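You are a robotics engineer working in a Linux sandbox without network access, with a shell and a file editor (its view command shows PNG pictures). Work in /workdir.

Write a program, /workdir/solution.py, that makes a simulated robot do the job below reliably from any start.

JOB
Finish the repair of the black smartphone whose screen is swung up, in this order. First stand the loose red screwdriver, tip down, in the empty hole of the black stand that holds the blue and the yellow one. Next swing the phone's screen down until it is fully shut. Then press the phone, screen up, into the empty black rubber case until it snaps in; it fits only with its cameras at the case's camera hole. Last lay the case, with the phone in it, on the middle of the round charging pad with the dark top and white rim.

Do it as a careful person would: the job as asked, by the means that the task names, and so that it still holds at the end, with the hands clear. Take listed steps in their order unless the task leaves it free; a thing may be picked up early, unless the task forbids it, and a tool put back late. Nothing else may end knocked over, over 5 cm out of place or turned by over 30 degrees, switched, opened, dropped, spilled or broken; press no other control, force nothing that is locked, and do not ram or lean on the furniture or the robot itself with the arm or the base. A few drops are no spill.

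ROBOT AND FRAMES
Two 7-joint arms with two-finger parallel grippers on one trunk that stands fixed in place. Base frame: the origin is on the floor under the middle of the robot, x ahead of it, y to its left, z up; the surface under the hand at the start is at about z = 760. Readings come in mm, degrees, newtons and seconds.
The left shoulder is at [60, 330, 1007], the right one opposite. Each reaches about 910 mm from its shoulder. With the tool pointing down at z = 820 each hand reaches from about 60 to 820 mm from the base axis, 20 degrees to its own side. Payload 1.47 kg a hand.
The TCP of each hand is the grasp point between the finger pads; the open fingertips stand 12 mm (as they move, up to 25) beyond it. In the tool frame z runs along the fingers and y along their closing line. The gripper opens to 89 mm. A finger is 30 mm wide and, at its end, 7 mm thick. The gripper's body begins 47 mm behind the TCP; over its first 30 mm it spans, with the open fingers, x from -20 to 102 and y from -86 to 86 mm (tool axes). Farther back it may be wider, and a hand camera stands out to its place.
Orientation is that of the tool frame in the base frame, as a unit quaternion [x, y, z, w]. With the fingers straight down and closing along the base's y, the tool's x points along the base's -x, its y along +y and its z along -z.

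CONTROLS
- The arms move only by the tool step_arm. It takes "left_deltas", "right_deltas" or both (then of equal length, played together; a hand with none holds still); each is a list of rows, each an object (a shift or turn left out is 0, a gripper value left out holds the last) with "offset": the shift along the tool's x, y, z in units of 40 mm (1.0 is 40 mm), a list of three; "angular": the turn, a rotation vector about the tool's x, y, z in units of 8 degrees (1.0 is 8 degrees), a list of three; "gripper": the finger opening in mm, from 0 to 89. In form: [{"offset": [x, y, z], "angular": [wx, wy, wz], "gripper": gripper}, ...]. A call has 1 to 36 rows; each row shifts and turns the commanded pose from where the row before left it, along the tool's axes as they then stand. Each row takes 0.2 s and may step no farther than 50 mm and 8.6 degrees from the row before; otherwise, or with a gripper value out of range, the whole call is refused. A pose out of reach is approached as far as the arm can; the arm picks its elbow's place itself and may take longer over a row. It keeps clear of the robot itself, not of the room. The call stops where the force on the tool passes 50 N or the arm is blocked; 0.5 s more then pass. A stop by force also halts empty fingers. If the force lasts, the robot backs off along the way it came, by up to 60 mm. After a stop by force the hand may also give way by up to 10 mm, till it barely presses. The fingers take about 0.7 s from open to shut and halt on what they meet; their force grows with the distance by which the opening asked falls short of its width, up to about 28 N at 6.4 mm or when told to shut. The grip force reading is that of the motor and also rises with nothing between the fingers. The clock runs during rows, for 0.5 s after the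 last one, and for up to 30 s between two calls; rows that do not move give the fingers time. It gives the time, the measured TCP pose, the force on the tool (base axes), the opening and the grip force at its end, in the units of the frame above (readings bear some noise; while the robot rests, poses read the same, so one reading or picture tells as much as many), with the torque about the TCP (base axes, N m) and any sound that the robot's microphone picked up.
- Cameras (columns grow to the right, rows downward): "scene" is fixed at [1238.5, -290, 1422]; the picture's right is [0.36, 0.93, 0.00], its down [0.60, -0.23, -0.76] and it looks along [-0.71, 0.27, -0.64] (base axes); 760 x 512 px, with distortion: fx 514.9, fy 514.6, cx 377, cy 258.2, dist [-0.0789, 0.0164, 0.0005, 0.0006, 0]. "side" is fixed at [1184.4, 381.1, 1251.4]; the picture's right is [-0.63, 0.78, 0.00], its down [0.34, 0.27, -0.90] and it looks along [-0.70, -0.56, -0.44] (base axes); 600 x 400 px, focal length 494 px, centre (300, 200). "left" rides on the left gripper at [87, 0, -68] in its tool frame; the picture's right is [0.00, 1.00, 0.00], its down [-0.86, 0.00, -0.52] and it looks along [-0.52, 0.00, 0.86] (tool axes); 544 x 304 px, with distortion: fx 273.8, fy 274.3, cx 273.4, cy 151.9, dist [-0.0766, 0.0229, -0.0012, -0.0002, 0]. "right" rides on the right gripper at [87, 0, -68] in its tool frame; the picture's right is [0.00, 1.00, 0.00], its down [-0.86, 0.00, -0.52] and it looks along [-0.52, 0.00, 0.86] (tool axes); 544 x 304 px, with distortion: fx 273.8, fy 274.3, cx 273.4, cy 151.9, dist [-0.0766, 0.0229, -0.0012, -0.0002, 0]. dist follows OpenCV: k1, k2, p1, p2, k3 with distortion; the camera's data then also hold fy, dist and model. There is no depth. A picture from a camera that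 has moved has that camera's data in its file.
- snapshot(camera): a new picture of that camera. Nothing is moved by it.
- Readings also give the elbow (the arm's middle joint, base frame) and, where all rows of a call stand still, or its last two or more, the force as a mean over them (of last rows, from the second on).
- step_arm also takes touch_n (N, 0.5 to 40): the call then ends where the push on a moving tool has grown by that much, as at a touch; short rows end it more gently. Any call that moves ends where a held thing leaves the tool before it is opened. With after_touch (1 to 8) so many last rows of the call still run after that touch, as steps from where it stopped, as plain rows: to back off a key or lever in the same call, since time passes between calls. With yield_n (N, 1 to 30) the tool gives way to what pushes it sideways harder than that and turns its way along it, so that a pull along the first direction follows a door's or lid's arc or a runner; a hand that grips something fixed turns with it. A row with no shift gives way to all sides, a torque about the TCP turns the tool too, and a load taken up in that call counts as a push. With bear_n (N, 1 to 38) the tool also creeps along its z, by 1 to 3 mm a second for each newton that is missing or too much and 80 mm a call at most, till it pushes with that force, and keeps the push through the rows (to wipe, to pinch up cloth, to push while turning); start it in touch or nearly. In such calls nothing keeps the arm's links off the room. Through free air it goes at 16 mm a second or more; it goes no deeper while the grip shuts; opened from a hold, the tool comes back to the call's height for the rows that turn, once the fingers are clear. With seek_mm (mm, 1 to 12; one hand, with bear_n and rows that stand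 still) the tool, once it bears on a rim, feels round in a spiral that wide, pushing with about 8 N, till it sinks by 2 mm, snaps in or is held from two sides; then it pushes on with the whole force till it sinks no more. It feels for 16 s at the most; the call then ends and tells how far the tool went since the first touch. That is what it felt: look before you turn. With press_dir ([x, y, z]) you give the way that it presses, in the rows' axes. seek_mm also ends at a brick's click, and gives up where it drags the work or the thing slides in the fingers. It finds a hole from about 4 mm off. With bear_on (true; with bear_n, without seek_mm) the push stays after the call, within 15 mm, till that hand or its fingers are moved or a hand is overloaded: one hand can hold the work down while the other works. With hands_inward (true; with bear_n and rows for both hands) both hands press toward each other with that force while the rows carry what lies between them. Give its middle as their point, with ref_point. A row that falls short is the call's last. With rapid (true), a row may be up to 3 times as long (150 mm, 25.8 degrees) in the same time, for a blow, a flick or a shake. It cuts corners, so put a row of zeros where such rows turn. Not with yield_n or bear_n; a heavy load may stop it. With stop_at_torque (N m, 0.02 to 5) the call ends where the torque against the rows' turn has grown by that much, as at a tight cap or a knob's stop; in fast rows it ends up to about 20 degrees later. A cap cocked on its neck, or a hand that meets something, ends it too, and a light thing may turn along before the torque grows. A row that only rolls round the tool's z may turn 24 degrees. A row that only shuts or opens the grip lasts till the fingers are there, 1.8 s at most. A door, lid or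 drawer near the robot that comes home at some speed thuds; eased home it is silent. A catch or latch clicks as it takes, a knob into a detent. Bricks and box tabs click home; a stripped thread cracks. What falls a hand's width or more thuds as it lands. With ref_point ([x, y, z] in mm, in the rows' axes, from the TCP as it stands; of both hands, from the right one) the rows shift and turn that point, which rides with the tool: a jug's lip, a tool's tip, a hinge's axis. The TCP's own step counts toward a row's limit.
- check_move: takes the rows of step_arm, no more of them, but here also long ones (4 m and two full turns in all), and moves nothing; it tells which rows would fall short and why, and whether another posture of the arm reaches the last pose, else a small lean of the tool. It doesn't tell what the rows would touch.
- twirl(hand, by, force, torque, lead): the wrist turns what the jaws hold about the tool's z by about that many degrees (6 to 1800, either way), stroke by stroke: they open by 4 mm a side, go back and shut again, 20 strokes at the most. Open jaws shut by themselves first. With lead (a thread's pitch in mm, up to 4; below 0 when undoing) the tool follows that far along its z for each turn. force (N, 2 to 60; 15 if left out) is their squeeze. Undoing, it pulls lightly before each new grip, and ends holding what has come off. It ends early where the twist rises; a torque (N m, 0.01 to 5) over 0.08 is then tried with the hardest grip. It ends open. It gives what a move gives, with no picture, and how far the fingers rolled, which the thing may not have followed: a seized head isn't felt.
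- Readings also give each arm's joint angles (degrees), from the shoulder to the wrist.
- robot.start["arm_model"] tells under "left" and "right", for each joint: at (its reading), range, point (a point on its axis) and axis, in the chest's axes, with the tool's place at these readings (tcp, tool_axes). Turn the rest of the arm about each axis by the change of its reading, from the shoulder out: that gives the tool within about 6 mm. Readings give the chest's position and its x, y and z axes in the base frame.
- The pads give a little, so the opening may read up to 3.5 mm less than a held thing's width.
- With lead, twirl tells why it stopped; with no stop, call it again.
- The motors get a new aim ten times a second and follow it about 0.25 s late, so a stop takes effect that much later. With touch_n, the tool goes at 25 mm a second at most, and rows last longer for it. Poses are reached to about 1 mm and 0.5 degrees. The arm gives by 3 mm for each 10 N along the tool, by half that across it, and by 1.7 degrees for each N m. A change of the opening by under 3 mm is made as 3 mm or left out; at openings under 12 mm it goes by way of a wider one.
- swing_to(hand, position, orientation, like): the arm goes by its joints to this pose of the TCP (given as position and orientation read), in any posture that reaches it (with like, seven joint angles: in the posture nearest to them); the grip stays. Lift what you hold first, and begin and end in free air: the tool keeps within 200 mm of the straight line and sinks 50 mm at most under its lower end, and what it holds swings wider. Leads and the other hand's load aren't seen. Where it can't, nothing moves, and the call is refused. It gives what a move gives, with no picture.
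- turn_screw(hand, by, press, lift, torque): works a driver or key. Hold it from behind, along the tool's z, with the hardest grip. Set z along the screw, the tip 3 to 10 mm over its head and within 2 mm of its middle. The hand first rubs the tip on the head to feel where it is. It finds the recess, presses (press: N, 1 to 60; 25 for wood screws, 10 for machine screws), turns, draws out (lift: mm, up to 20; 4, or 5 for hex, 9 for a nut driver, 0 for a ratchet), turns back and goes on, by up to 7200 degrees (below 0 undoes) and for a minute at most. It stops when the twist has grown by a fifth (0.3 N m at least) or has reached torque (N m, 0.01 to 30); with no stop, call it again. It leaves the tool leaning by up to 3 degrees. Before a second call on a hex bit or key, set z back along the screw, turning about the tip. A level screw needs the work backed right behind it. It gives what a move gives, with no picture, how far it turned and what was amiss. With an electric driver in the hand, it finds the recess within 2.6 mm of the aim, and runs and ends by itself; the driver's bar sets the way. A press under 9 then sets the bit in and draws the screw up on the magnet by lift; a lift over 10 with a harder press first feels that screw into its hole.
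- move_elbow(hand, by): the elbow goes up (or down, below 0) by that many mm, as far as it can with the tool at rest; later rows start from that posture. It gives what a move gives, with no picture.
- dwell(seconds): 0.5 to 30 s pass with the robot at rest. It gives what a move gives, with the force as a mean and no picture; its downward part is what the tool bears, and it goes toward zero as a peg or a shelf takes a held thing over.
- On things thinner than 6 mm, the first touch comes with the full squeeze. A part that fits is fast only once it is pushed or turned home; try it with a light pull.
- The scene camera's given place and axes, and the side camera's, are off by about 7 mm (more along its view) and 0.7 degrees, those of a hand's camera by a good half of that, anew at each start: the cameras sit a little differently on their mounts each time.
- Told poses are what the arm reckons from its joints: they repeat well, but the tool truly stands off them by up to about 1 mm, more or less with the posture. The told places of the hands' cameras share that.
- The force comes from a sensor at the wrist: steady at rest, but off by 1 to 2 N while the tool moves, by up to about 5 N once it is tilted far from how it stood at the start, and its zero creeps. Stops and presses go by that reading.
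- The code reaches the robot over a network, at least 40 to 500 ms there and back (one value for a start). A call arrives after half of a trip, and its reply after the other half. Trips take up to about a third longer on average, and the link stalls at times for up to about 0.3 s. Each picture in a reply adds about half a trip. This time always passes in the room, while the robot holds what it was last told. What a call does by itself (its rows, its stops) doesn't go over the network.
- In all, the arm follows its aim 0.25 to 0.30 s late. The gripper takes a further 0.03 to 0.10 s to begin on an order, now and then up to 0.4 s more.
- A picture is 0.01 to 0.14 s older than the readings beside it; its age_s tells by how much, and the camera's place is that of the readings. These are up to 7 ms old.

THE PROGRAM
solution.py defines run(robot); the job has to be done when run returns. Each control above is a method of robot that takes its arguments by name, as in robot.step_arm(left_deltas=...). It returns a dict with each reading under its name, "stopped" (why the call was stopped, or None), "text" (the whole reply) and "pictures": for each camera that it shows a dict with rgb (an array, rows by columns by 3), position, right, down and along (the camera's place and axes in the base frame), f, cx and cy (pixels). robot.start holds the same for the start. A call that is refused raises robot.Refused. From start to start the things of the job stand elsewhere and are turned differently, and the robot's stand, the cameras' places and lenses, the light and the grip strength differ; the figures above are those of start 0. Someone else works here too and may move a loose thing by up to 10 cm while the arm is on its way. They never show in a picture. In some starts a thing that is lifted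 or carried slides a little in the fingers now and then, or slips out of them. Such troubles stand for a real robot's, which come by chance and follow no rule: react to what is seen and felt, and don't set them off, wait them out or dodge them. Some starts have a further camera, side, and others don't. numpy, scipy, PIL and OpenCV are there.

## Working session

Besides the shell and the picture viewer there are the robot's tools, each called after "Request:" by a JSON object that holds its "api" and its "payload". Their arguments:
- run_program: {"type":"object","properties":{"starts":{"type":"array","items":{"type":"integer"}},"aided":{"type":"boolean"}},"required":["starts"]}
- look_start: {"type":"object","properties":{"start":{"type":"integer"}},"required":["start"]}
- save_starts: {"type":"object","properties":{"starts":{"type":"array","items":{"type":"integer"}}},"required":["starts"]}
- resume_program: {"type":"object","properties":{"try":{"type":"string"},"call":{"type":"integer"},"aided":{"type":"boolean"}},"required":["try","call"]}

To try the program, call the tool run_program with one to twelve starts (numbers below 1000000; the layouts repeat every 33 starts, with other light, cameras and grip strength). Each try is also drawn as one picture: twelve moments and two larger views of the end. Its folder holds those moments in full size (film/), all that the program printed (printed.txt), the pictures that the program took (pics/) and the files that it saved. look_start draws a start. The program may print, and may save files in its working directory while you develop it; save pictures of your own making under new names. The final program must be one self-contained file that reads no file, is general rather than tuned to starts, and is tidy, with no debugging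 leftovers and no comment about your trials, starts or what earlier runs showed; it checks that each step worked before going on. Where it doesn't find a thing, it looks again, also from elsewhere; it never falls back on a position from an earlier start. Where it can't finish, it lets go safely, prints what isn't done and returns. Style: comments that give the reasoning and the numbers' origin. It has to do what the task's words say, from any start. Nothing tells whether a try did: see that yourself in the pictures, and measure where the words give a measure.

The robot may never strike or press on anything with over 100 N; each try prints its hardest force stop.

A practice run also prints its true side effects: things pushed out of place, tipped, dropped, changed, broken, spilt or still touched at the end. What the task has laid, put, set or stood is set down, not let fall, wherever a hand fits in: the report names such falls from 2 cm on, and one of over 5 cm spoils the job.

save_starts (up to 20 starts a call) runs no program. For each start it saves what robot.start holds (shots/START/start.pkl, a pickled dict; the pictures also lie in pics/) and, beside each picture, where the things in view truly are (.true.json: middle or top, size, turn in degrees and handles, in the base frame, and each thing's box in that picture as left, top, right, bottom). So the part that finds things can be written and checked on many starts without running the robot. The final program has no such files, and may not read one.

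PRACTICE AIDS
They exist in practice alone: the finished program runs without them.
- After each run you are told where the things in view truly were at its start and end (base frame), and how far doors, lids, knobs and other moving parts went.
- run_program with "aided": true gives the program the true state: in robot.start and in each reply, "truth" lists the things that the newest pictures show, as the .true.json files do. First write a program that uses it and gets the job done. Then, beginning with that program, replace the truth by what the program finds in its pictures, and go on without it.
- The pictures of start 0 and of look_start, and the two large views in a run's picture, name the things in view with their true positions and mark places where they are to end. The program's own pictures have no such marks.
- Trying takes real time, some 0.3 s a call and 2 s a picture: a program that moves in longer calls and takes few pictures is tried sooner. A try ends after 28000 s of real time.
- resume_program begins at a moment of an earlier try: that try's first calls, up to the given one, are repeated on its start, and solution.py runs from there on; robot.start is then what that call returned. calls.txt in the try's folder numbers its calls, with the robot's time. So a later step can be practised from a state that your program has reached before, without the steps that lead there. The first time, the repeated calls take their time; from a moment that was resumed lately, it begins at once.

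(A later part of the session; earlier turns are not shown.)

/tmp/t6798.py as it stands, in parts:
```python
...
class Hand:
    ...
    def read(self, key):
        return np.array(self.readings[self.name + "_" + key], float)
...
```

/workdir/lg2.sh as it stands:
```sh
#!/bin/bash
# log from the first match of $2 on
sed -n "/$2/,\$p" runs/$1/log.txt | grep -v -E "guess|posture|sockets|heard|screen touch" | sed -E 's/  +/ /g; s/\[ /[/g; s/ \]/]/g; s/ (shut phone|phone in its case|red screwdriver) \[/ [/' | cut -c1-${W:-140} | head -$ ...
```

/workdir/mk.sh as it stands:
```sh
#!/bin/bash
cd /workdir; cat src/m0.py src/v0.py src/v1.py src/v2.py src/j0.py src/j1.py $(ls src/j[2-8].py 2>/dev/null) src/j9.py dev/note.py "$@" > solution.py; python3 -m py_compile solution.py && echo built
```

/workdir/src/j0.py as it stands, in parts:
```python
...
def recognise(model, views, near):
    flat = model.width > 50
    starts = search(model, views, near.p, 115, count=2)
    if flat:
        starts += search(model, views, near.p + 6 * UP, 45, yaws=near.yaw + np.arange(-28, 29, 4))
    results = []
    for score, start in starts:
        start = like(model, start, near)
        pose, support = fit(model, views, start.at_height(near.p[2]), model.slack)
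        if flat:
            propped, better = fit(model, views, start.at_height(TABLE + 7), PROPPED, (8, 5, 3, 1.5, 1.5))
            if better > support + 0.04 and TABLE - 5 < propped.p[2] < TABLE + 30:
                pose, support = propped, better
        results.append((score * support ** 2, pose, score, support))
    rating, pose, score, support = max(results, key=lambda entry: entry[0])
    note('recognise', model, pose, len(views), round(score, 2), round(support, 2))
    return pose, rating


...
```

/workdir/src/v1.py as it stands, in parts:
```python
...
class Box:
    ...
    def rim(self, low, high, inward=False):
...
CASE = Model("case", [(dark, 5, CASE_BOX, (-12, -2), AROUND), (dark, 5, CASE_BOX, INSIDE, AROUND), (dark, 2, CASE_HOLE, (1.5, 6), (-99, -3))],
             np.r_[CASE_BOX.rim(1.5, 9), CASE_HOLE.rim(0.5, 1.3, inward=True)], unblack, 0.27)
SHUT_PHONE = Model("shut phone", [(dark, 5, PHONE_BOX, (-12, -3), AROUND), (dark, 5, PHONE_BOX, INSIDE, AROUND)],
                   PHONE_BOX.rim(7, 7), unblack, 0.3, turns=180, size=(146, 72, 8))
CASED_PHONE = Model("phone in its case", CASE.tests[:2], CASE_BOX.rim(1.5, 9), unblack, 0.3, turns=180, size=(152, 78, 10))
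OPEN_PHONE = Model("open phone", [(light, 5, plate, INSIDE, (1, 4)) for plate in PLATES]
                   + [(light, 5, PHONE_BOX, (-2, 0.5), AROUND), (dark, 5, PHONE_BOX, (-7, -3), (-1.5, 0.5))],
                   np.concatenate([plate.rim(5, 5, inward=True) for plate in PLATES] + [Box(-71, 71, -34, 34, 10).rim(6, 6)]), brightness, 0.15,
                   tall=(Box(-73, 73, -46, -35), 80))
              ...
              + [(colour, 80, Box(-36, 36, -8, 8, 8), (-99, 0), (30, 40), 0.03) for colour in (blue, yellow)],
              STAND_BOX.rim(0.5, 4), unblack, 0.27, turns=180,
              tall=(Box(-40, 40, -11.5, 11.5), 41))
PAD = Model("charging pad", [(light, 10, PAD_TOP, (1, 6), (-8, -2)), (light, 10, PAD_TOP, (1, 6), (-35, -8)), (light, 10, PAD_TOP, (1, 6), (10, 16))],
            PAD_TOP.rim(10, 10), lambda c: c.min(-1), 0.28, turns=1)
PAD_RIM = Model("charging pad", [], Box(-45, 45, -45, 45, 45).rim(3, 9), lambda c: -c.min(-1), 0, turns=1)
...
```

View /workdir/v/a.png

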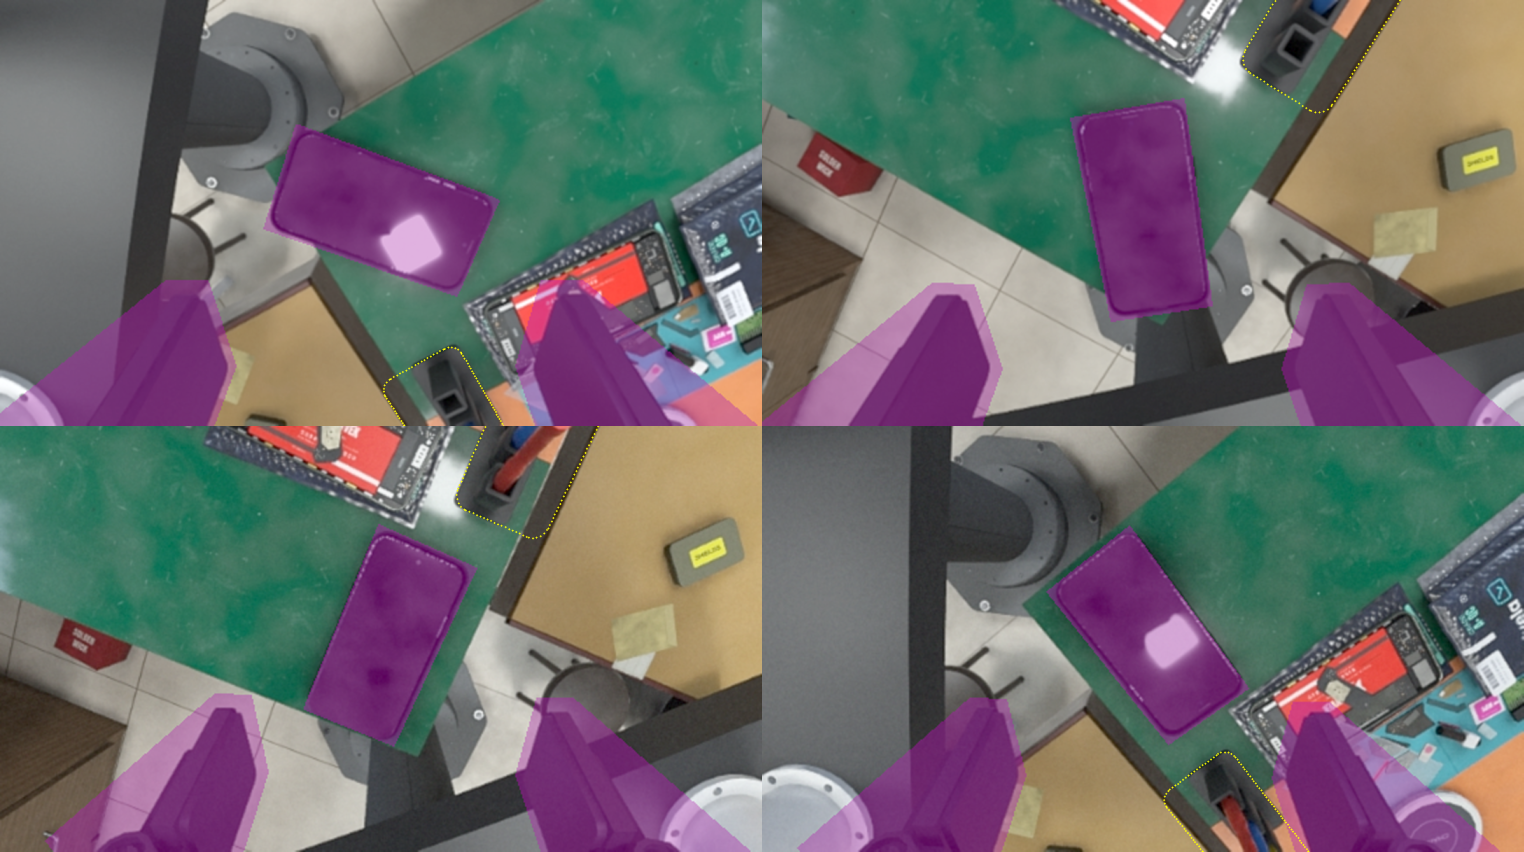

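```bash
cd /workdir && python3 - <<'EOF'
def sub(f,a,b,n=1):
    s=open(f).read(); assert s.count(a)>=1,(f,a); open(f,'w').write(s.replace(a,b) if n==0 else s.replace(a,b,n))
sub('src/v1.py',"unblack, 0.27)\nSHUT","unblack, 0.2)\nSHUT")
sub('src/v1.py',"STAND_BOX.rim(0.5, 4), unblack, 0.27,","STAND_BOX.rim(0.5, 4), unblack, 0.2,")
sub('src/v1.py',"unblack, 0.3, turns=180, size=(146","unblack, 0.28, turns=180, size=(146")
sub('src/v1.py',"unblack, 0.3, turns=180, size=(152","unblack, 0.28, turns=180, size=(152")
sub('src/v1.py',"brightness, 0.15,","brightness, 0.1,")
sub('src/v1.py',"c.min(-1), 0.28, turns=1","c.min(-1), 0.25, turns=1")
sub('src/j0.py',"np.arange(-28, 29, 4))\n","np.arange(-28, 29, 4)) + [(0.25, near)]\n")
EOF
./mk.sh dev/x_drop.py
```

```text
built
```

Request:
{"api": "run_program", "payload": {"starts": [4,5,6,11,14,16], "aided": true}}

```text
start 4: the program ran to its end; ended at 384 s after 202 calls; force stops 0; side effects: none; picture: runs/032_start4/film.png
truly, at the start (base frame, mm): red precision screwdriver middle [573.0, 205.0, 766.0], turned -135.0 degrees; front driver stand hole top [404.0, -178.0, 764.0], turned -135.0 degrees; phone screen middle [530.0, 52.0, 804.0], turned to 95.0 degrees (shut 0.0, open 115.0); black phone case middle [320.0, -49.0, 765.0], turned -43.0 degrees; charging pad top [605.0, -217.0, 770.0], turned 164.0 degrees; wireless charging pad cord middle [552.0, -253.0, 783.0]; wireless charging pad plug middle [601.0, -346.0, 772.0], turned -135.0 degrees; yellow precision screwdriver middle [447.0, -218.0, 819.0], turned -135.0 degrees; wireless charging pad middle [605.0, -217.0, 765.0], turned 164.0 degrees; blue precision screwdriver middle [428.0, -198.0, 819.0], turned -135.0 degrees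; clear zip bag middle [529.0, -163.0, 765.0], its own corners [[481.0, -110.0, 775.0], [458.0, -180.0, 767.0], [576.0, -217.0, 761.0], [599.0, -147.0, 762.0]], 100% lying open; grey earpiece flex middle [561.0, -150.0, 762.0], turned -135.0 degrees; grey loudspeaker middle [509.0, -155.0, 763.0], turned -135.0 degrees; small chip card middle [581.0, -137.0, 762.0], turned -135.0 degrees; black sub board middle [544.0, -133.0, 762.0], turned -135.0 degrees; black driver stand middle [424.0, -198.0, 781.0], turned -135.0 degrees
truly, at the end (base frame, mm): red precision screwdriver middle [573.0, 205.0, 766.0], turned -135.0 degrees; front driver stand hole top [404.0, -178.0, 764.0], turned -135.0 degrees; phone screen middle [604.0, -216.0, 778.0], turned to -0.0 degrees (shut 0.0, open 115.0); black phone case middle [604.0, -216.0, 775.0], turned -90.0 degrees; charging pad top [605.0, -218.0, 770.0], turned 164.0 degrees; yellow precision screwdriver middle [447.0, -218.0, 819.0], turned -135.0 degrees; blue precision screwdriver middle [428.0, -198.0, 819.0], turned -135.0 degrees; black driver stand middle [424.0, -198.0, 781.0], turned -135.0 degrees; wireless charging pad plug middle [601.0, -346.0, 772.0], turned -135.0 degrees; wireless charging pad cord middle [552.0, -253.0, 783.0]
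truly, parts that move: phone screen turns from 0 (shut) to 115 (open) degrees: 95 at the start, -0 to 95 on the way, -0 at the end; screen connector turns from 0 (shut) to 45 (open) degrees: 0 at the start, 0 to 0 on the way, 0 at the end; battery connector turns from 0 (shut) to 45 (open) degrees: 0 at the start, 0 to 0 on the way, 0 at the end; case side button slides from 0 (shut) to 1 (open) mm: -0 at the start, -0 to -0 on the way, -0 at the end; phone power key slides from 0 (shut) to 1 (open) mm: -0 at the start, -0 to -0 on the way, -0 at the end; alcohol pump dish slides from 0 (shut) to 6 (open) mm: -0 at the start, -0 to -0 on the way, -0 at the end; fifth organiser lid turns from 0 (shut) to 120 (open) degrees: -0 at the start, -0 to -0 on the way, -0 at the end; fourth organiser lid turns from 0 (shut) to 120 (open) degrees: -0 at the start, -0 to -0 on the way, -0 at the end
Trying to press the phone into its case: the shut phone slipped out of the fingers.
Trying to lay the case on the charging pad: the phone in its case slipped out of the fingers.
Trying to lay the case on the charging pad: the phone in its case is not where it was.

start 5: the program ran to its end; ended at 324 s after 194 calls; force stops 0; side effects: none; picture: runs/032_start5/film.png
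truly, at the start (base frame, mm): red precision screwdriver middle [573.0, 205.0, 766.0], turned -135.0 degrees; front driver stand hole top [404.0, -178.0, 764.0], turned -135.0 degrees; phone screen middle [530.0, 52.0, 804.0], turned to 95.0 degrees (shut 0.0, open 115.0); black phone case middle [376.0, -11.0, 765.0], turned 120.0 degrees; charging pad top [605.0, -217.0, 770.0], turned -176.0 degrees; blue precision screwdriver middle [428.0, -198.0, 819.0], turned -135.0 degrees; yellow precision screwdriver middle [447.0, -218.0, 819.0], turned -135.0 degrees; black phone battery middle [500.0, 87.0, 763.0], turned -143.0 degrees; black smartphone middle [507.0, 82.0, 763.0], turned -143.0 degrees; battery connector middle [507.0, 59.0, 764.0], turned to 0.0 degrees (shut 0.0, open 45.0); screen connector middle [524.0, 72.0, 764.0], turned to 0.0 degrees (shut 0.0, open 45.0); black driver stand middle [424.0, -198.0, 781.0], turned -135.0 degrees; black speaker module middle [490.0, -87.0, 772.0], turned 163.0 degrees; grey loudspeaker middle [509.0, -155.0, 763.0], turned -135.0 degrees; red phone battery middle [486.0, -84.0, 768.0], turned -139.0 degrees; opened phone middle [493.0, -92.0, 767.0], turned -139.0 degrees
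truly, at the end (base frame, mm): red precision screwdriver middle [573.0, 205.0, 766.0], turned -135.0 degrees; front driver stand hole top [404.0, -178.0, 764.0], turned -135.0 degrees; phone screen middle [607.0, -218.0, 778.0], turned to -0.0 degrees (shut 0.0, open 115.0); black phone case middle [606.0, -217.0, 775.0], turned 138.0 degrees; charging pad top [605.0, -217.0, 770.0], turned -176.0 degrees; yellow precision screwdriver middle [447.0, -218.0, 819.0], turned -135.0 degrees; blue precision screwdriver middle [428.0, -198.0, 819.0], turned -135.0 degrees; wireless charging pad cord middle [545.0, -263.0, 784.0]; black driver stand middle [424.0, -198.0, 781.0], turned -135.0 degrees; wireless charging pad plug middle [601.0, -346.0, 772.0], turned -135.0 degrees; case side button middle [601.0, -265.0, 774.0], slid to -0.0 (shut 0.0, open 1.0)
truly, parts that move: phone screen turns from 0 (shut) to 115 (open) degrees: 95 at the start, -0 to 95 on the way, -0 at the end; battery connector turns from 0 (shut) to 45 (open) degrees: 0 at the start, 0 to 0 on the way, 0 at the end; screen connector turns from 0 (shut) to 45 (open) degrees: 0 at the start, 0 to 0 on the way, 0 at the end; case side button slides from 0 (shut) to 1 (open) mm: -0 at the start, -0 to -0 on the way, -0 at the end; phone power key slides from 0 (shut) to 1 (open) mm: -0 at the start, -0 to -0 on the way, -0 at the end; alcohol pump dish slides from 0 (shut) to 6 (open) mm: -0 at the start, -0 to -0 on the way, -0 at the end; fifth organiser lid turns from 0 (shut) to 120 (open) degrees: -0 at the start, -0 to -0 on the way, -0 at the end; fourth organiser lid turns from 0 (shut) to 120 (open) degrees: -0 at the start, -0 to -0 on the way, -0 at the end
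Trying to press the phone into its case: the shut phone slipped out of the fingers.
Trying to lay the case on the charging pad: the phone in its case slipped out of the fingers.

start 6: the program ran to its end; ended at 543 s after 265 calls; force stops 0; side effects: none; picture: runs/032_start6/film.png
truly, at the start (base frame, mm): red precision screwdriver middle [643.0, 205.0, 766.0], turned -135.0 degrees; front driver stand hole top [475.0, -178.0, 764.0], turned -135.0 degrees; phone screen middle [600.0, 52.0, 804.0], turned to 95.0 degrees (shut 0.0, open 115.0); black phone case middle [414.0, 7.0, 765.0], turned -132.0 degrees; charging pad top [753.0, -414.0, 770.0], turned 126.0 degrees; yellow precision screwdriver middle [518.0, -218.0, 819.0], turned -135.0 degrees; blue precision screwdriver middle [498.0, -198.0, 819.0], turned -135.0 degrees; black driver stand middle [495.0, -198.0, 781.0], turned -135.0 degrees; grey loudspeaker middle [579.0, -155.0, 763.0], turned -135.0 degrees; clear zip bag middle [600.0, -163.0, 765.0], its own corners [[552.0, -109.0, 774.0], [529.0, -179.0, 768.0], [647.0, -217.0, 761.0], [670.0, -147.0, 762.0]], 100% lying open; black sub board middle [614.0, -133.0, 762.0], turned -135.0 degrees; black speaker module middle [560.0, -87.0, 772.0], turned 163.0 degrees; opened phone middle [564.0, -92.0, 767.0], turned -139.0 degrees; grey earpiece flex middle [632.0, -150.0, 762.0], turned -135.0 degrees; red phone battery middle [557.0, -84.0, 768.0], turned -139.0 degrees; flat screen pouch middle [564.0, -91.0, 762.0], turned -134.0 degrees
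truly, at the end (base frame, mm): red precision screwdriver middle [643.0, 205.0, 766.0], turned -135.0 degrees; front driver stand hole top [475.0, -178.0, 764.0], turned -135.0 degrees; phone screen middle [752.0, -413.0, 779.0], turned to -0.0 degrees (shut 0.0, open 115.0); black phone case middle [752.0, -413.0, 775.0], turned -156.0 degrees; charging pad top [753.0, -413.0, 770.0], turned 126.0 degrees; yellow precision screwdriver middle [518.0, -218.0, 819.0], turned -135.0 degrees; blue precision screwdriver middle [498.0, -198.0, 819.0], turned -135.0 degrees; black driver stand middle [495.0, -198.0, 781.0], turned -135.0 degrees; square processor chip middle [640.0, 534.0, 763.0], turned -127.0 degrees
truly, parts that move: phone screen turns from 0 (shut) to 115 (open) degrees: 95 at the start, -0 to 95 on the way, -0 at the end; case side button slides from 0 (shut) to 1 (open) mm: -0 at the start, -0 to -0 on the way, -0 at the end; screen connector turns from 0 (shut) to 45 (open) degrees: 0 at the start, 0 to 0 on the way, 0 at the end; battery connector turns from 0 (shut) to 45 (open) degrees: 0 at the start, 0 to 0 on the way, 0 at the end; phone power key slides from 0 (shut) to 1 (open) mm: -0 at the start, -0 to -0 on the way, -0 at the end; alcohol pump dish slides from 0 (shut) to 6 (open) mm: -0 at the start, -0 to -0 on the way, -0 at the end
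Trying to press the phone into its case: the shut phone slipped out of the fingers.
Trying to press the phone into its case: the fingers shut to 42 mm, not on the shut phone.
Trying to press the phone into its case: the phone has shifted in the fingers.
Trying to lay the case on the charging pad: the phone in its case slipped out of the fingers.

start 11: the program ran to its end; ended at 308 s after 179 calls; force stops 0; side effects: none; picture: runs/032_start11/film.png
truly, at the start (base frame, mm): red precision screwdriver middle [608.0, 240.0, 766.0], turned -135.0 degrees; front driver stand hole top [440.0, -143.0, 764.0], turned -135.0 degrees; phone screen middle [565.0, 87.0, 804.0], turned to 95.0 degrees (shut 0.0, open 115.0); black phone case middle [394.0, 35.0, 765.0], turned -144.0 degrees; charging pad top [640.0, -182.0, 770.0], turned -171.0 degrees; blue precision screwdriver middle [463.0, -163.0, 819.0], turned -135.0 degrees; yellow precision screwdriver middle [483.0, -182.0, 819.0], turned -135.0 degrees; black driver stand middle [460.0, -163.0, 781.0], turned -135.0 degrees; black speaker module middle [525.0, -51.0, 772.0], turned 163.0 degrees; red phone battery middle [521.0, -49.0, 768.0], turned -139.0 degrees; grey loudspeaker middle [544.0, -120.0, 763.0], turned -135.0 degrees; opened phone middle [528.0, -57.0, 767.0], turned -139.0 degrees; flat screen pouch middle [529.0, -56.0, 762.0], turned -134.0 degrees; clear zip bag middle [564.0, -128.0, 765.0], its own corners [[517.0, -74.0, 774.0], [494.0, -144.0, 768.0], [611.0, -182.0, 761.0], [634.0, -111.0, 762.0]], 100% lying open; black sub board middle [579.0, -98.0, 762.0], turned -135.0 degrees; wireless charging pad cord middle [579.0, -231.0, 785.0]
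truly, at the end (base frame, mm): red precision screwdriver middle [608.0, 240.0, 766.0], turned -135.0 degrees; front driver stand hole top [440.0, -143.0, 764.0], turned -135.0 degrees; phone screen middle [640.0, -181.0, 778.0], turned to -0.0 degrees (shut 0.0, open 115.0); black phone case middle [640.0, -181.0, 775.0], turned -132.0 degrees; charging pad top [640.0, -182.0, 770.0], turned -171.0 degrees; yellow precision screwdriver middle [483.0, -182.0, 819.0], turned -135.0 degrees; blue precision screwdriver middle [463.0, -163.0, 819.0], turned -135.0 degrees; wireless charging pad cord middle [579.0, -231.0, 785.0]; black driver stand middle [460.0, -163.0, 781.0], turned -135.0 degrees; wireless charging pad plug middle [636.0, -311.0, 772.0], turned -135.0 degrees
truly, parts that move: phone screen turns from 0 (shut) to 115 (open) degrees: 95 at the start, -0 to 95 on the way, -0 at the end; battery connector turns from 0 (shut) to 45 (open) degrees: 0 at the start, 0 to 0 on the way, 0 at the end; screen connector turns from 0 (shut) to 45 (open) degrees: 0 at the start, 0 to 0 on the way, 0 at the end; case side button slides from 0 (shut) to 1 (open) mm: -0 at the start, -0 to -0 on the way, -0 at the end; phone power key slides from 0 (shut) to 1 (open) mm: -0 at the start, -0 to -0 on the way, -0 at the end; alcohol pump dish slides from 0 (shut) to 6 (open) mm: -0 at the start, -0 to -0 on the way, -0 at the end; fifth organiser lid turns from 0 (shut) to 120 (open) degrees: -0 at the start, -0 to -0 on the way, -0 at the end; fourth organiser lid turns from 0 (shut) to 120 (open) degrees: -0 at the start, -0 to -0 on the way, -0 at the end
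Trying to press the phone into its case: the shut phone slipped out of the fingers.
Trying to lay the case on the charging pad: the phone in its case slipped out of the fingers.

start 14: the program ran to its end; ended at 341 s after 194 calls; force stops 0; side effects: none; picture: runs/032_start14/film.png
truly, at the start (base frame, mm): red precision screwdriver middle [608.0, 241.0, 766.0], turned -135.0 degrees; front driver stand hole top [440.0, -143.0, 764.0], turned -135.0 degrees; phone screen middle [565.0, 88.0, 804.0], turned to 95.0 degrees (shut 0.0, open 115.0); black phone case middle [356.0, -23.0, 765.0], turned -6.0 degrees; charging pad top [640.0, -182.0, 770.0], turned 14.0 degrees; blue precision screwdriver middle [463.0, -163.0, 819.0], turned -135.0 degrees; yellow precision screwdriver middle [483.0, -182.0, 819.0], turned -135.0 degrees; black driver stand middle [460.0, -163.0, 781.0], turned -135.0 degrees; grey loudspeaker middle [544.0, -120.0, 763.0], turned -135.0 degrees; black speaker module middle [525.0, -51.0, 772.0], turned 163.0 degrees; red phone battery middle [521.0, -49.0, 768.0], turned -139.0 degrees; opened phone middle [528.0, -56.0, 767.0], turned -139.0 degrees; clear zip bag middle [565.0, -126.0, 765.0], its own corners [[519.0, -72.0, 774.0], [495.0, -141.0, 769.0], [611.0, -181.0, 761.0], [635.0, -112.0, 762.0]], 100% lying open; flat screen pouch middle [529.0, -56.0, 762.0], turned -134.0 degrees; black sub board middle [579.0, -98.0, 762.0], turned -135.0 degrees; grey earpiece flex middle [596.0, -115.0, 762.0], turned -135.0 degrees
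truly, at the end (base frame, mm): red precision screwdriver middle [608.0, 241.0, 766.0], turned -135.0 degrees; front driver stand hole top [440.0, -143.0, 764.0], turned -135.0 degrees; phone screen middle [640.0, -182.0, 778.0], turned to -0.0 degrees (shut 0.0, open 115.0); black phone case middle [640.0, -182.0, 775.0], turned 60.0 degrees; charging pad top [640.0, -183.0, 770.0], turned 13.0 degrees; yellow precision screwdriver middle [483.0, -182.0, 819.0], turned -135.0 degrees; blue precision screwdriver middle [463.0, -163.0, 819.0], turned -135.0 degrees; black driver stand middle [460.0, -163.0, 781.0], turned -135.0 degrees; wireless charging pad plug middle [636.0, -311.0, 772.0], turned -135.0 degrees
truly, parts that move: phone screen turns from 0 (shut) to 115 (open) degrees: 95 at the start, -0 to 95 on the way, -0 at the end; screen connector turns from 0 (shut) to 45 (open) degrees: 0 at the start, 0 to 0 on the way, 0 at the end; battery connector turns from 0 (shut) to 45 (open) degrees: 0 at the start, 0 to 0 on the way, 0 at the end; case side button slides from 0 (shut) to 1 (open) mm: -0 at the start, -0 to -0 on the way, -0 at the end; phone power key slides from 0 (shut) to 1 (open) mm: -0 at the start, -0 to -0 on the way, -0 at the end; alcohol pump dish slides from 0 (shut) to 6 (open) mm: -0 at the start, -0 to -0 on the way, -0 at the end; fifth organiser lid turns from 0 (shut) to 120 (open) degrees: -0 at the start, -0 to -0 on the way, -0 at the end
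Trying to press the phone into its case: the shut phone slipped out of the fingers.
Trying to lay the case on the charging pad: the phone in its case slipped out of the fingers.

start 16: the program ran to its end; ended at 445 s after 266 calls; force stops 2, the hardest at 97 N; side effects: none; picture: runs/032_start16/film.png
truly, at the start (base frame, mm): red precision screwdriver middle [573.0, 205.0, 766.0], turned -135.0 degrees; front driver stand hole top [404.0, -178.0, 764.0], turned -135.0 degrees; phone screen middle [530.0, 52.0, 804.0], turned to 95.0 degrees (shut 0.0, open 115.0); black phone case middle [390.0, -30.0, 765.0], turned -138.0 degrees; charging pad top [605.0, -218.0, 770.0], turned 140.0 degrees; blue precision screwdriver middle [427.0, -198.0, 819.0], turned -135.0 degrees; yellow precision screwdriver middle [447.0, -218.0, 819.0], turned -135.0 degrees; black driver stand middle [424.0, -198.0, 781.0], turned -135.0 degrees; black speaker module middle [490.0, -87.0, 772.0], turned 163.0 degrees; red phone battery middle [486.0, -84.0, 768.0], turned -139.0 degrees; opened phone middle [493.0, -92.0, 767.0], turned -139.0 degrees; grey loudspeaker middle [509.0, -155.0, 763.0], turned -135.0 degrees; flat screen pouch middle [494.0, -91.0, 762.0], turned -134.0 degrees; clear zip bag middle [527.0, -167.0, 765.0], its own corners [[479.0, -114.0, 775.0], [457.0, -185.0, 767.0], [576.0, -219.0, 761.0], [597.0, -148.0, 761.0]], 100% lying open; black sub board middle [544.0, -134.0, 762.0], turned -135.0 degrees; wireless charging pad cord middle [563.0, -246.0, 781.0]
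truly, at the end (base frame, mm): red precision screwdriver middle [573.0, 205.0, 766.0], turned -135.0 degrees; front driver stand hole top [404.0, -178.0, 764.0], turned -135.0 degrees; phone screen middle [611.0, -219.0, 778.0], turned to -0.0 degrees (shut 0.0, open 115.0); black phone case middle [611.0, -219.0, 775.0], turned 84.0 degrees; charging pad top [605.0, -219.0, 770.0], turned 140.0 degrees; yellow precision screwdriver middle [447.0, -218.0, 819.0], turned -135.0 degrees; blue precision screwdriver middle [427.0, -198.0, 819.0], turned -135.0 degrees; black driver stand middle [424.0, -198.0, 781.0], turned -135.0 degrees; wireless charging pad plug middle [601.0, -346.0, 772.0], turned -135.0 degrees; salmon soldering mat middle [547.0, 620.0, 761.0], turned -135.0 degrees; wireless charging pad cord middle [563.0, -246.0, 781.0]; case side button middle [569.0, -243.0, 775.0], slid to -0.0 (shut 0.0, open 1.0); blue repaired board middle [608.0, 594.0, 764.0], turned -123.0 degrees
truly, parts that move: phone screen turns from 0 (shut) to 115 (open) degrees: 95 at the start, -0 to 95 on the way, -0 at the end; screen connector turns from 0 (shut) to 45 (open) degrees: 0 at the start, 0 to 0 on the way, 0 at the end; battery connector turns from 0 (shut) to 45 (open) degrees: 0 at the start, 0 to 0 on the way, 0 at the end; case side button slides from 0 (shut) to 1 (open) mm: -0 at the start, -0 to -0 on the way, -0 at the end; phone power key slides from 0 (shut) to 1 (open) mm: -0 at the start, -0 to -0 on the way, -0 at the end; alcohol pump dish slides from 0 (shut) to 6 (open) mm: -0 at the start, -0 to -0 on the way, -0 at the end; fifth organiser lid turns from 0 (shut) to 120 (open) degrees: -0 at the start, -0 to -0 on the way, -0 at the end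; fourth organiser lid turns from 0 (shut) to 120 (open) degrees: -0 at the start, -0 to -0 on the way, -0 at the end
Trying to press the phone into its case: the shut phone slipped out of the fingers.
Trying to press the phone into its case: the phone doesn't snap in.
Trying to lay the case on the charging pad: the phone in its case slipped out of the fingers.
```

```bash
cd /workdir && W=150 N=48 ./lg2.sh 032_start16 "DROP shut"; echo; W=150 N=22 ./lg2.sh 032_start6 "DROP shut"; grep -A9 "DROP phone" runs/032_start4/log.txt | sed -E 's/  +/ /g' | cut -c1-150
```

```text
t141 #64 DROP shut phone 35.46704964291764 [-10.4 32.5 25.]
t143 #66 !! Trying to press the phone into its case: the shut phone slipped out of the fingers.
t153 #73 recognise [379.7 3.1 772.7] yaw 42.0 ERR [-0.3 1.1 2.7] 0.0 tilt 0/0 2 0.75 0.96
t153 #73 refit case [389.2 -28.9 760.] yaw 41.6 ERR [-0.8 1.1 -2.] -0.4 tilt 0/-0 0.95
t157 #74 choose right 2.27
t162 #79 close_in [381.7 1.3 772.7] yaw 41.8 ERR [1.7 -0.7 2.7] -0.2 tilt 0/0 0.99
t164 #81 close_in [381.5 1.3 772.7] yaw 41.8 ERR [1.5 -0.6 2.7] -0.2 tilt 0/0 0.98
t181 #90 felt [381.5 1.3 770.3] yaw 41.8 ERR [1.5 -0.7 0.3] -0.2 tilt 0/0 tilt 0.3 seen 772.73 1.52
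t182 #92 close_in [381.3 0.7 770.3] yaw 42.0 ERR [1.3 -1.3 0.3] 0.0 tilt 0/0 0.96
t186 #96 watch [383.9 -1.3 770.3] yaw 42.5 ERR [1.8 -2.3 -0.7] 0.5 tilt 2/0 0.68 [0.6 -2.9 -0.]
t190 #101 peek case [390.7 -31. 760.] yaw 41.8 ERR [0.7 -1. -2.] -0.2 tilt 0/-0 1.0 [-0.3 -2.6 -0.] 0.17
t190 #102 watch [423.6 -47.8 789.9] yaw 41.2 ERR [1.7 -2.8 -0.1] 0.2 tilt 2/-0 0.67 [0. -0.6 0.]
t196 #106 rise [391. -30.9 769.5] yaw 41.7 ERR [1. -1.9 -0.5] -0.3 tilt 2/0 [0.3 0.1 9.5]
t198 #110 peek case [390.7 -31. 760.] yaw 41.8 ERR [0.7 -1. -2.] -0.2 tilt 0/-0 1.0 [0.1 0. -0.] 0.0
t198 #111 watch [426.4 -45.5 789.7] yaw 41.4 ERR [3.4 -0.5 -0.3] -0.6 tilt 2/-0 0.47 [2.6 -0.7 -0.]
t205 #117 rise [391.3 -30.7 770.4] yaw 41.7 ERR [3.3 -0.7 -0.6] -0.3 tilt 2/0 [0.6 0.3 10.4]
t212 #122 top [390.7 -31. 760.] yaw 41.8 ERR [2.7 -2. -6.] -0.2 tilt 7/0 0 15.83 ['click']
t220 #126 pressed 6.26 ['click'] [1.8 -3.5 21.4]
t221 #127 STOP stopped in row 1 (right hand): the held thing left the tool; the commanded pose is now the measured 
t225 #130 top [390.7 -31. 760.] yaw 41.8 ERR [1.7 -3. -6.] -0.2 tilt 7/0 40 15.53 ['click']
t229 #132 top [390.7 -31. 760.] yaw 41.8 ERR [2.7 -4. -6.] -0.2 tilt 7/0 -40 15.43 ['click']
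t236 #137 nudge [np.float64(15.533333333333417), np.float64(15.433333333333394)] 78.1
t243 #142 top [390.7 -31. 760.] yaw 41.8 ERR [1.7 -2. -6.] -0.2 tilt 7/0 0 15.93 ['click']
t248 #145 STOP stopped in row 1 (right hand): the held thing left the tool; the commanded pose is now the measured 
t250 #146 pressed 12.33 ['click'] [-8.5 -6.3 33.1]
t251 #147 STOP stopped in row 1 (right hand): the held thing left the tool; the commanded pose is now the measured 
t255 #150 top [390.7 -31. 760.] yaw 41.8 ERR [2.7 -4. -6.] 0.8 tilt 7/0 40 15.93 ['click']
t259 #152 top [390.7 -31. 760.] yaw 41.8 ERR [2.7 -4. -6.] 0.8 tilt 7/0 -40 15.63 ['click']
t266 #157 nudge [np.float64(15.933333333333394), np.float64(15.633333333333326)] 78.1
t273 #162 top [390.7 -31. 760.] yaw 41.8 ERR [1.7 -3. -6.] -0.2 tilt 7/0 0 15.73 ['click']
t275 #163 STOP stopped in row 6 (right hand): the force on the tool passed its limit at 50 N (the readings are from
t281 #166 pressed 12.22 ['click'] [-11.8 -6.2 39.]
t282 #167 STOP stopped in row 1 (right hand): the held thing left the tool; the commanded pose is now the measured 
t286 #170 top [390.7 -31. 760.] yaw 41.8 ERR [0.7 -4. -6.] -0.2 tilt 7/0 40 15.63 ['click']
t289 #172 top [390.7 -31. 760.] yaw 41.8 ERR [1.7 -4. -6.] -0.2 tilt 7/0 -40 16.03 ['click']
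t296 #177 nudge [np.float64(15.633333333333326), np.float64(16.033333333333417)] 78.1
t298 #179 !! Trying to press the phone into its case: the phone doesn't snap in.
t306 #184 recognise [402.5 -34.3 760.] yaw 41.8 ERR [13.5 -6.3 -6.] 0.8 tilt 7/0 2 0.2 0.56
t306 #184 refit case [391.3 -30.6 760.] yaw 42.0 ERR [0.3 0.4 -2.] -0.0 tilt 0/0 0.79
t310 #185 choose left -12.55
t320 #191 top [391.3 -30.6 760.] yaw 42.0 ERR [3.3 -3.6 -6.] 1.0 tilt 7/0 0 15.73 ['click']
t325 #194 STOP stopped in row 6 (left hand): the force on the tool passed its limit at 97 N (the readings are from 
t325 #194 pressed 10.33 ['click', 'snap'] [-1.7 1.2 2.3]
t338 #201 recognise charging pad [605.1 -218.9 760.] yaw 0.0 ERR [0.1 -0.9 -7.] 0.0 tilt None/-0 2 0.69 1.0
t360 #211 recognise [392. -31.1 760.] yaw 41.9 ERR [1. -0.1 -2.] -0.1 tilt 0/0 2 0.78 0.97
t360 #211 choose right 11.34
t366 #214 way [7.4, 264.0, -18.0, 6.0, 0.0, 12.0, 42.0] 0 right bottle 36.52 17.94
t367 #216 close_in [392.2 -31.2 760.] yaw 42.1 ERR [1.2 -0.2 -2.] 0.1 tilt 0/0 0.95

t158 #64 DROP shut phone 26.710526137130028 [25.1 -4. 24.6]
t162 #66 !! Trying to press the phone into its case: the shut phone slipped out of the fingers.
t173 #73 recognise [438.4 3.6 769.2] yaw 46.5 ERR [-0.8 -1.3 -0.8] -0.5 tilt 0/2 2 0.64 0.96
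t173 #73 refit case [415. 6. 760.] yaw 47.7 ERR [1. -1. -2.] -0.3 tilt 0/0 0.97
t179 #74 choose right 2.5
t186 #79 close_in [437.4 4.8 769.2] yaw 47.0 ERR [-1.8 -0.2 -0.9] -0.0 tilt 0/2 0.96
t206 #88 felt [437.4 4.8 770.2] yaw 46.9 ERR [-1.8 -0.1 0.2] -0.1 tilt 0/1 tilt 4.47 seen 769.16 3.87
t207 #90 close_in [439.1 7.9 770.2] yaw 47.2 ERR [-0.1 3. 0.2] 0.2 tilt 0/1 0.91
t209 #92 close_in [439.2 7.9 770.2] yaw 47.2 ERR [0. 3. 0.2] 0.2 tilt 0/1 0.81
t218 #96 !! Trying to press the phone into its case: the fingers shut to 42 mm, not on the shut phone.
t232 #103 recognise [447.5 -1.4 770.2] yaw 46.5 ERR [-0.5 -0.4 0.2] -0.5 tilt 0/-0 2 0.76 0.96
t232 #103 refit case [414.3 6.7 760.] yaw 47.5 ERR [0.3 -1.3 -2.] 0.5 tilt 0/0 0.98
t232 #103 choose left 2.58
t242 #108 close_in [447.4 -1.8 770.2] yaw 46.5 ERR [-0.6 -0.8 0.2] -0.5 tilt 0/0 0.96
t263 #117 felt [447.4 -1.8 770.3] yaw 46.5 ERR [-0.6 -0.8 0.3] -0.5 tilt 0/0 tilt 0.23 seen 770.21 0.0
t264 #119 close_in [447.5 -1.6 770.3] yaw 46.8 ERR [-0.5 -0.6 0.3] -0.2 tilt 0/0 0.91
t270 #123 watch [447.2 -1.9 770.3] yaw 46.8 ERR [-0.8 -0.9 0.3] -0.2 tilt 0/0 0.51 [-0.5 -0.4 -0.]
t276 #128 peek case [414.3 6.8 760.] yaw 47.5 ERR [0.3 -1.2 -2.] 0.5 tilt 0/0 0.95 [0.1 -0. -0.] 0.02
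t276 #129 watch [397.5 40.9 789.6] yaw 46.9 ERR [-0.5 -2.1 -0.4] -0.1 tilt 1/-0 0.27 [-0.4 -0.6 -0.]
t276 #129 !! Trying to press the phone into its case: the phone has shifted in the fingers.
t298 #138 recognise [447.4 -0.6 766.8] yaw 46.6 ERR [-0.7 0.5 -3.2] -0.4 tilt 0/-0 2 0.68 0.89
t298 #138 refit case [413.6 8.4 760.] yaw 47.3 ERR [-0.4 0.4 -2.] 0.3 tilt 0/0 0.91
t297 #153 DROP phone in its case 93.89568186834327 [-16.7 90.7 32. ]
t300 #155 !! Trying to lay the case on the charging pad: the phone in its case slipped out of the fingers.
t310 #162 recognise phone in its case [ 585.4 -123.3 760. ] yaw 104.7 ERR [ -2.6 3.7 -15. ] 0.7 tilt 2/0 2 0.5 0.71
t310 #162 laid phone in its case [ 585.4 -123.3 760. ] yaw 104.7 ERR [ -2.6 3.7 -15. ] 0.7 tilt 2/0 0.0 green 0.0
t310 #162 pad charging pad [ 605. -217.7 760. ] yaw 0.0 ERR [-0. -0.7 -7. ] 0.0 tilt None/-0 0.98 [-96.2 5. -0. ]
t310 #162 choose right 2.82
t319 #167 close_in phone in its case [ 588.1 -129.9 760. ] yaw 105.5 ERR [ 0.1 -2.9 -15. ] 1.5 tilt 2/0 0.44
t319 #167 !! Trying to lay the case on the charging pad: the phone in its case is not where it was.
t326 #172 recognise phone in its case [ 588.1 -128.2 772.6] yaw 104.4 ERR [ 0.1 -1.3 -2.4] 0.4 tilt 2/2 2 0.45 0.91
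t326 #172 laid phone in its case [ 588.1 -128.2 772.6] yaw 104.4 ERR [ 0.1 -1.3 -2.4] 0.4 tilt 2/2 2.02 green 0.0
```

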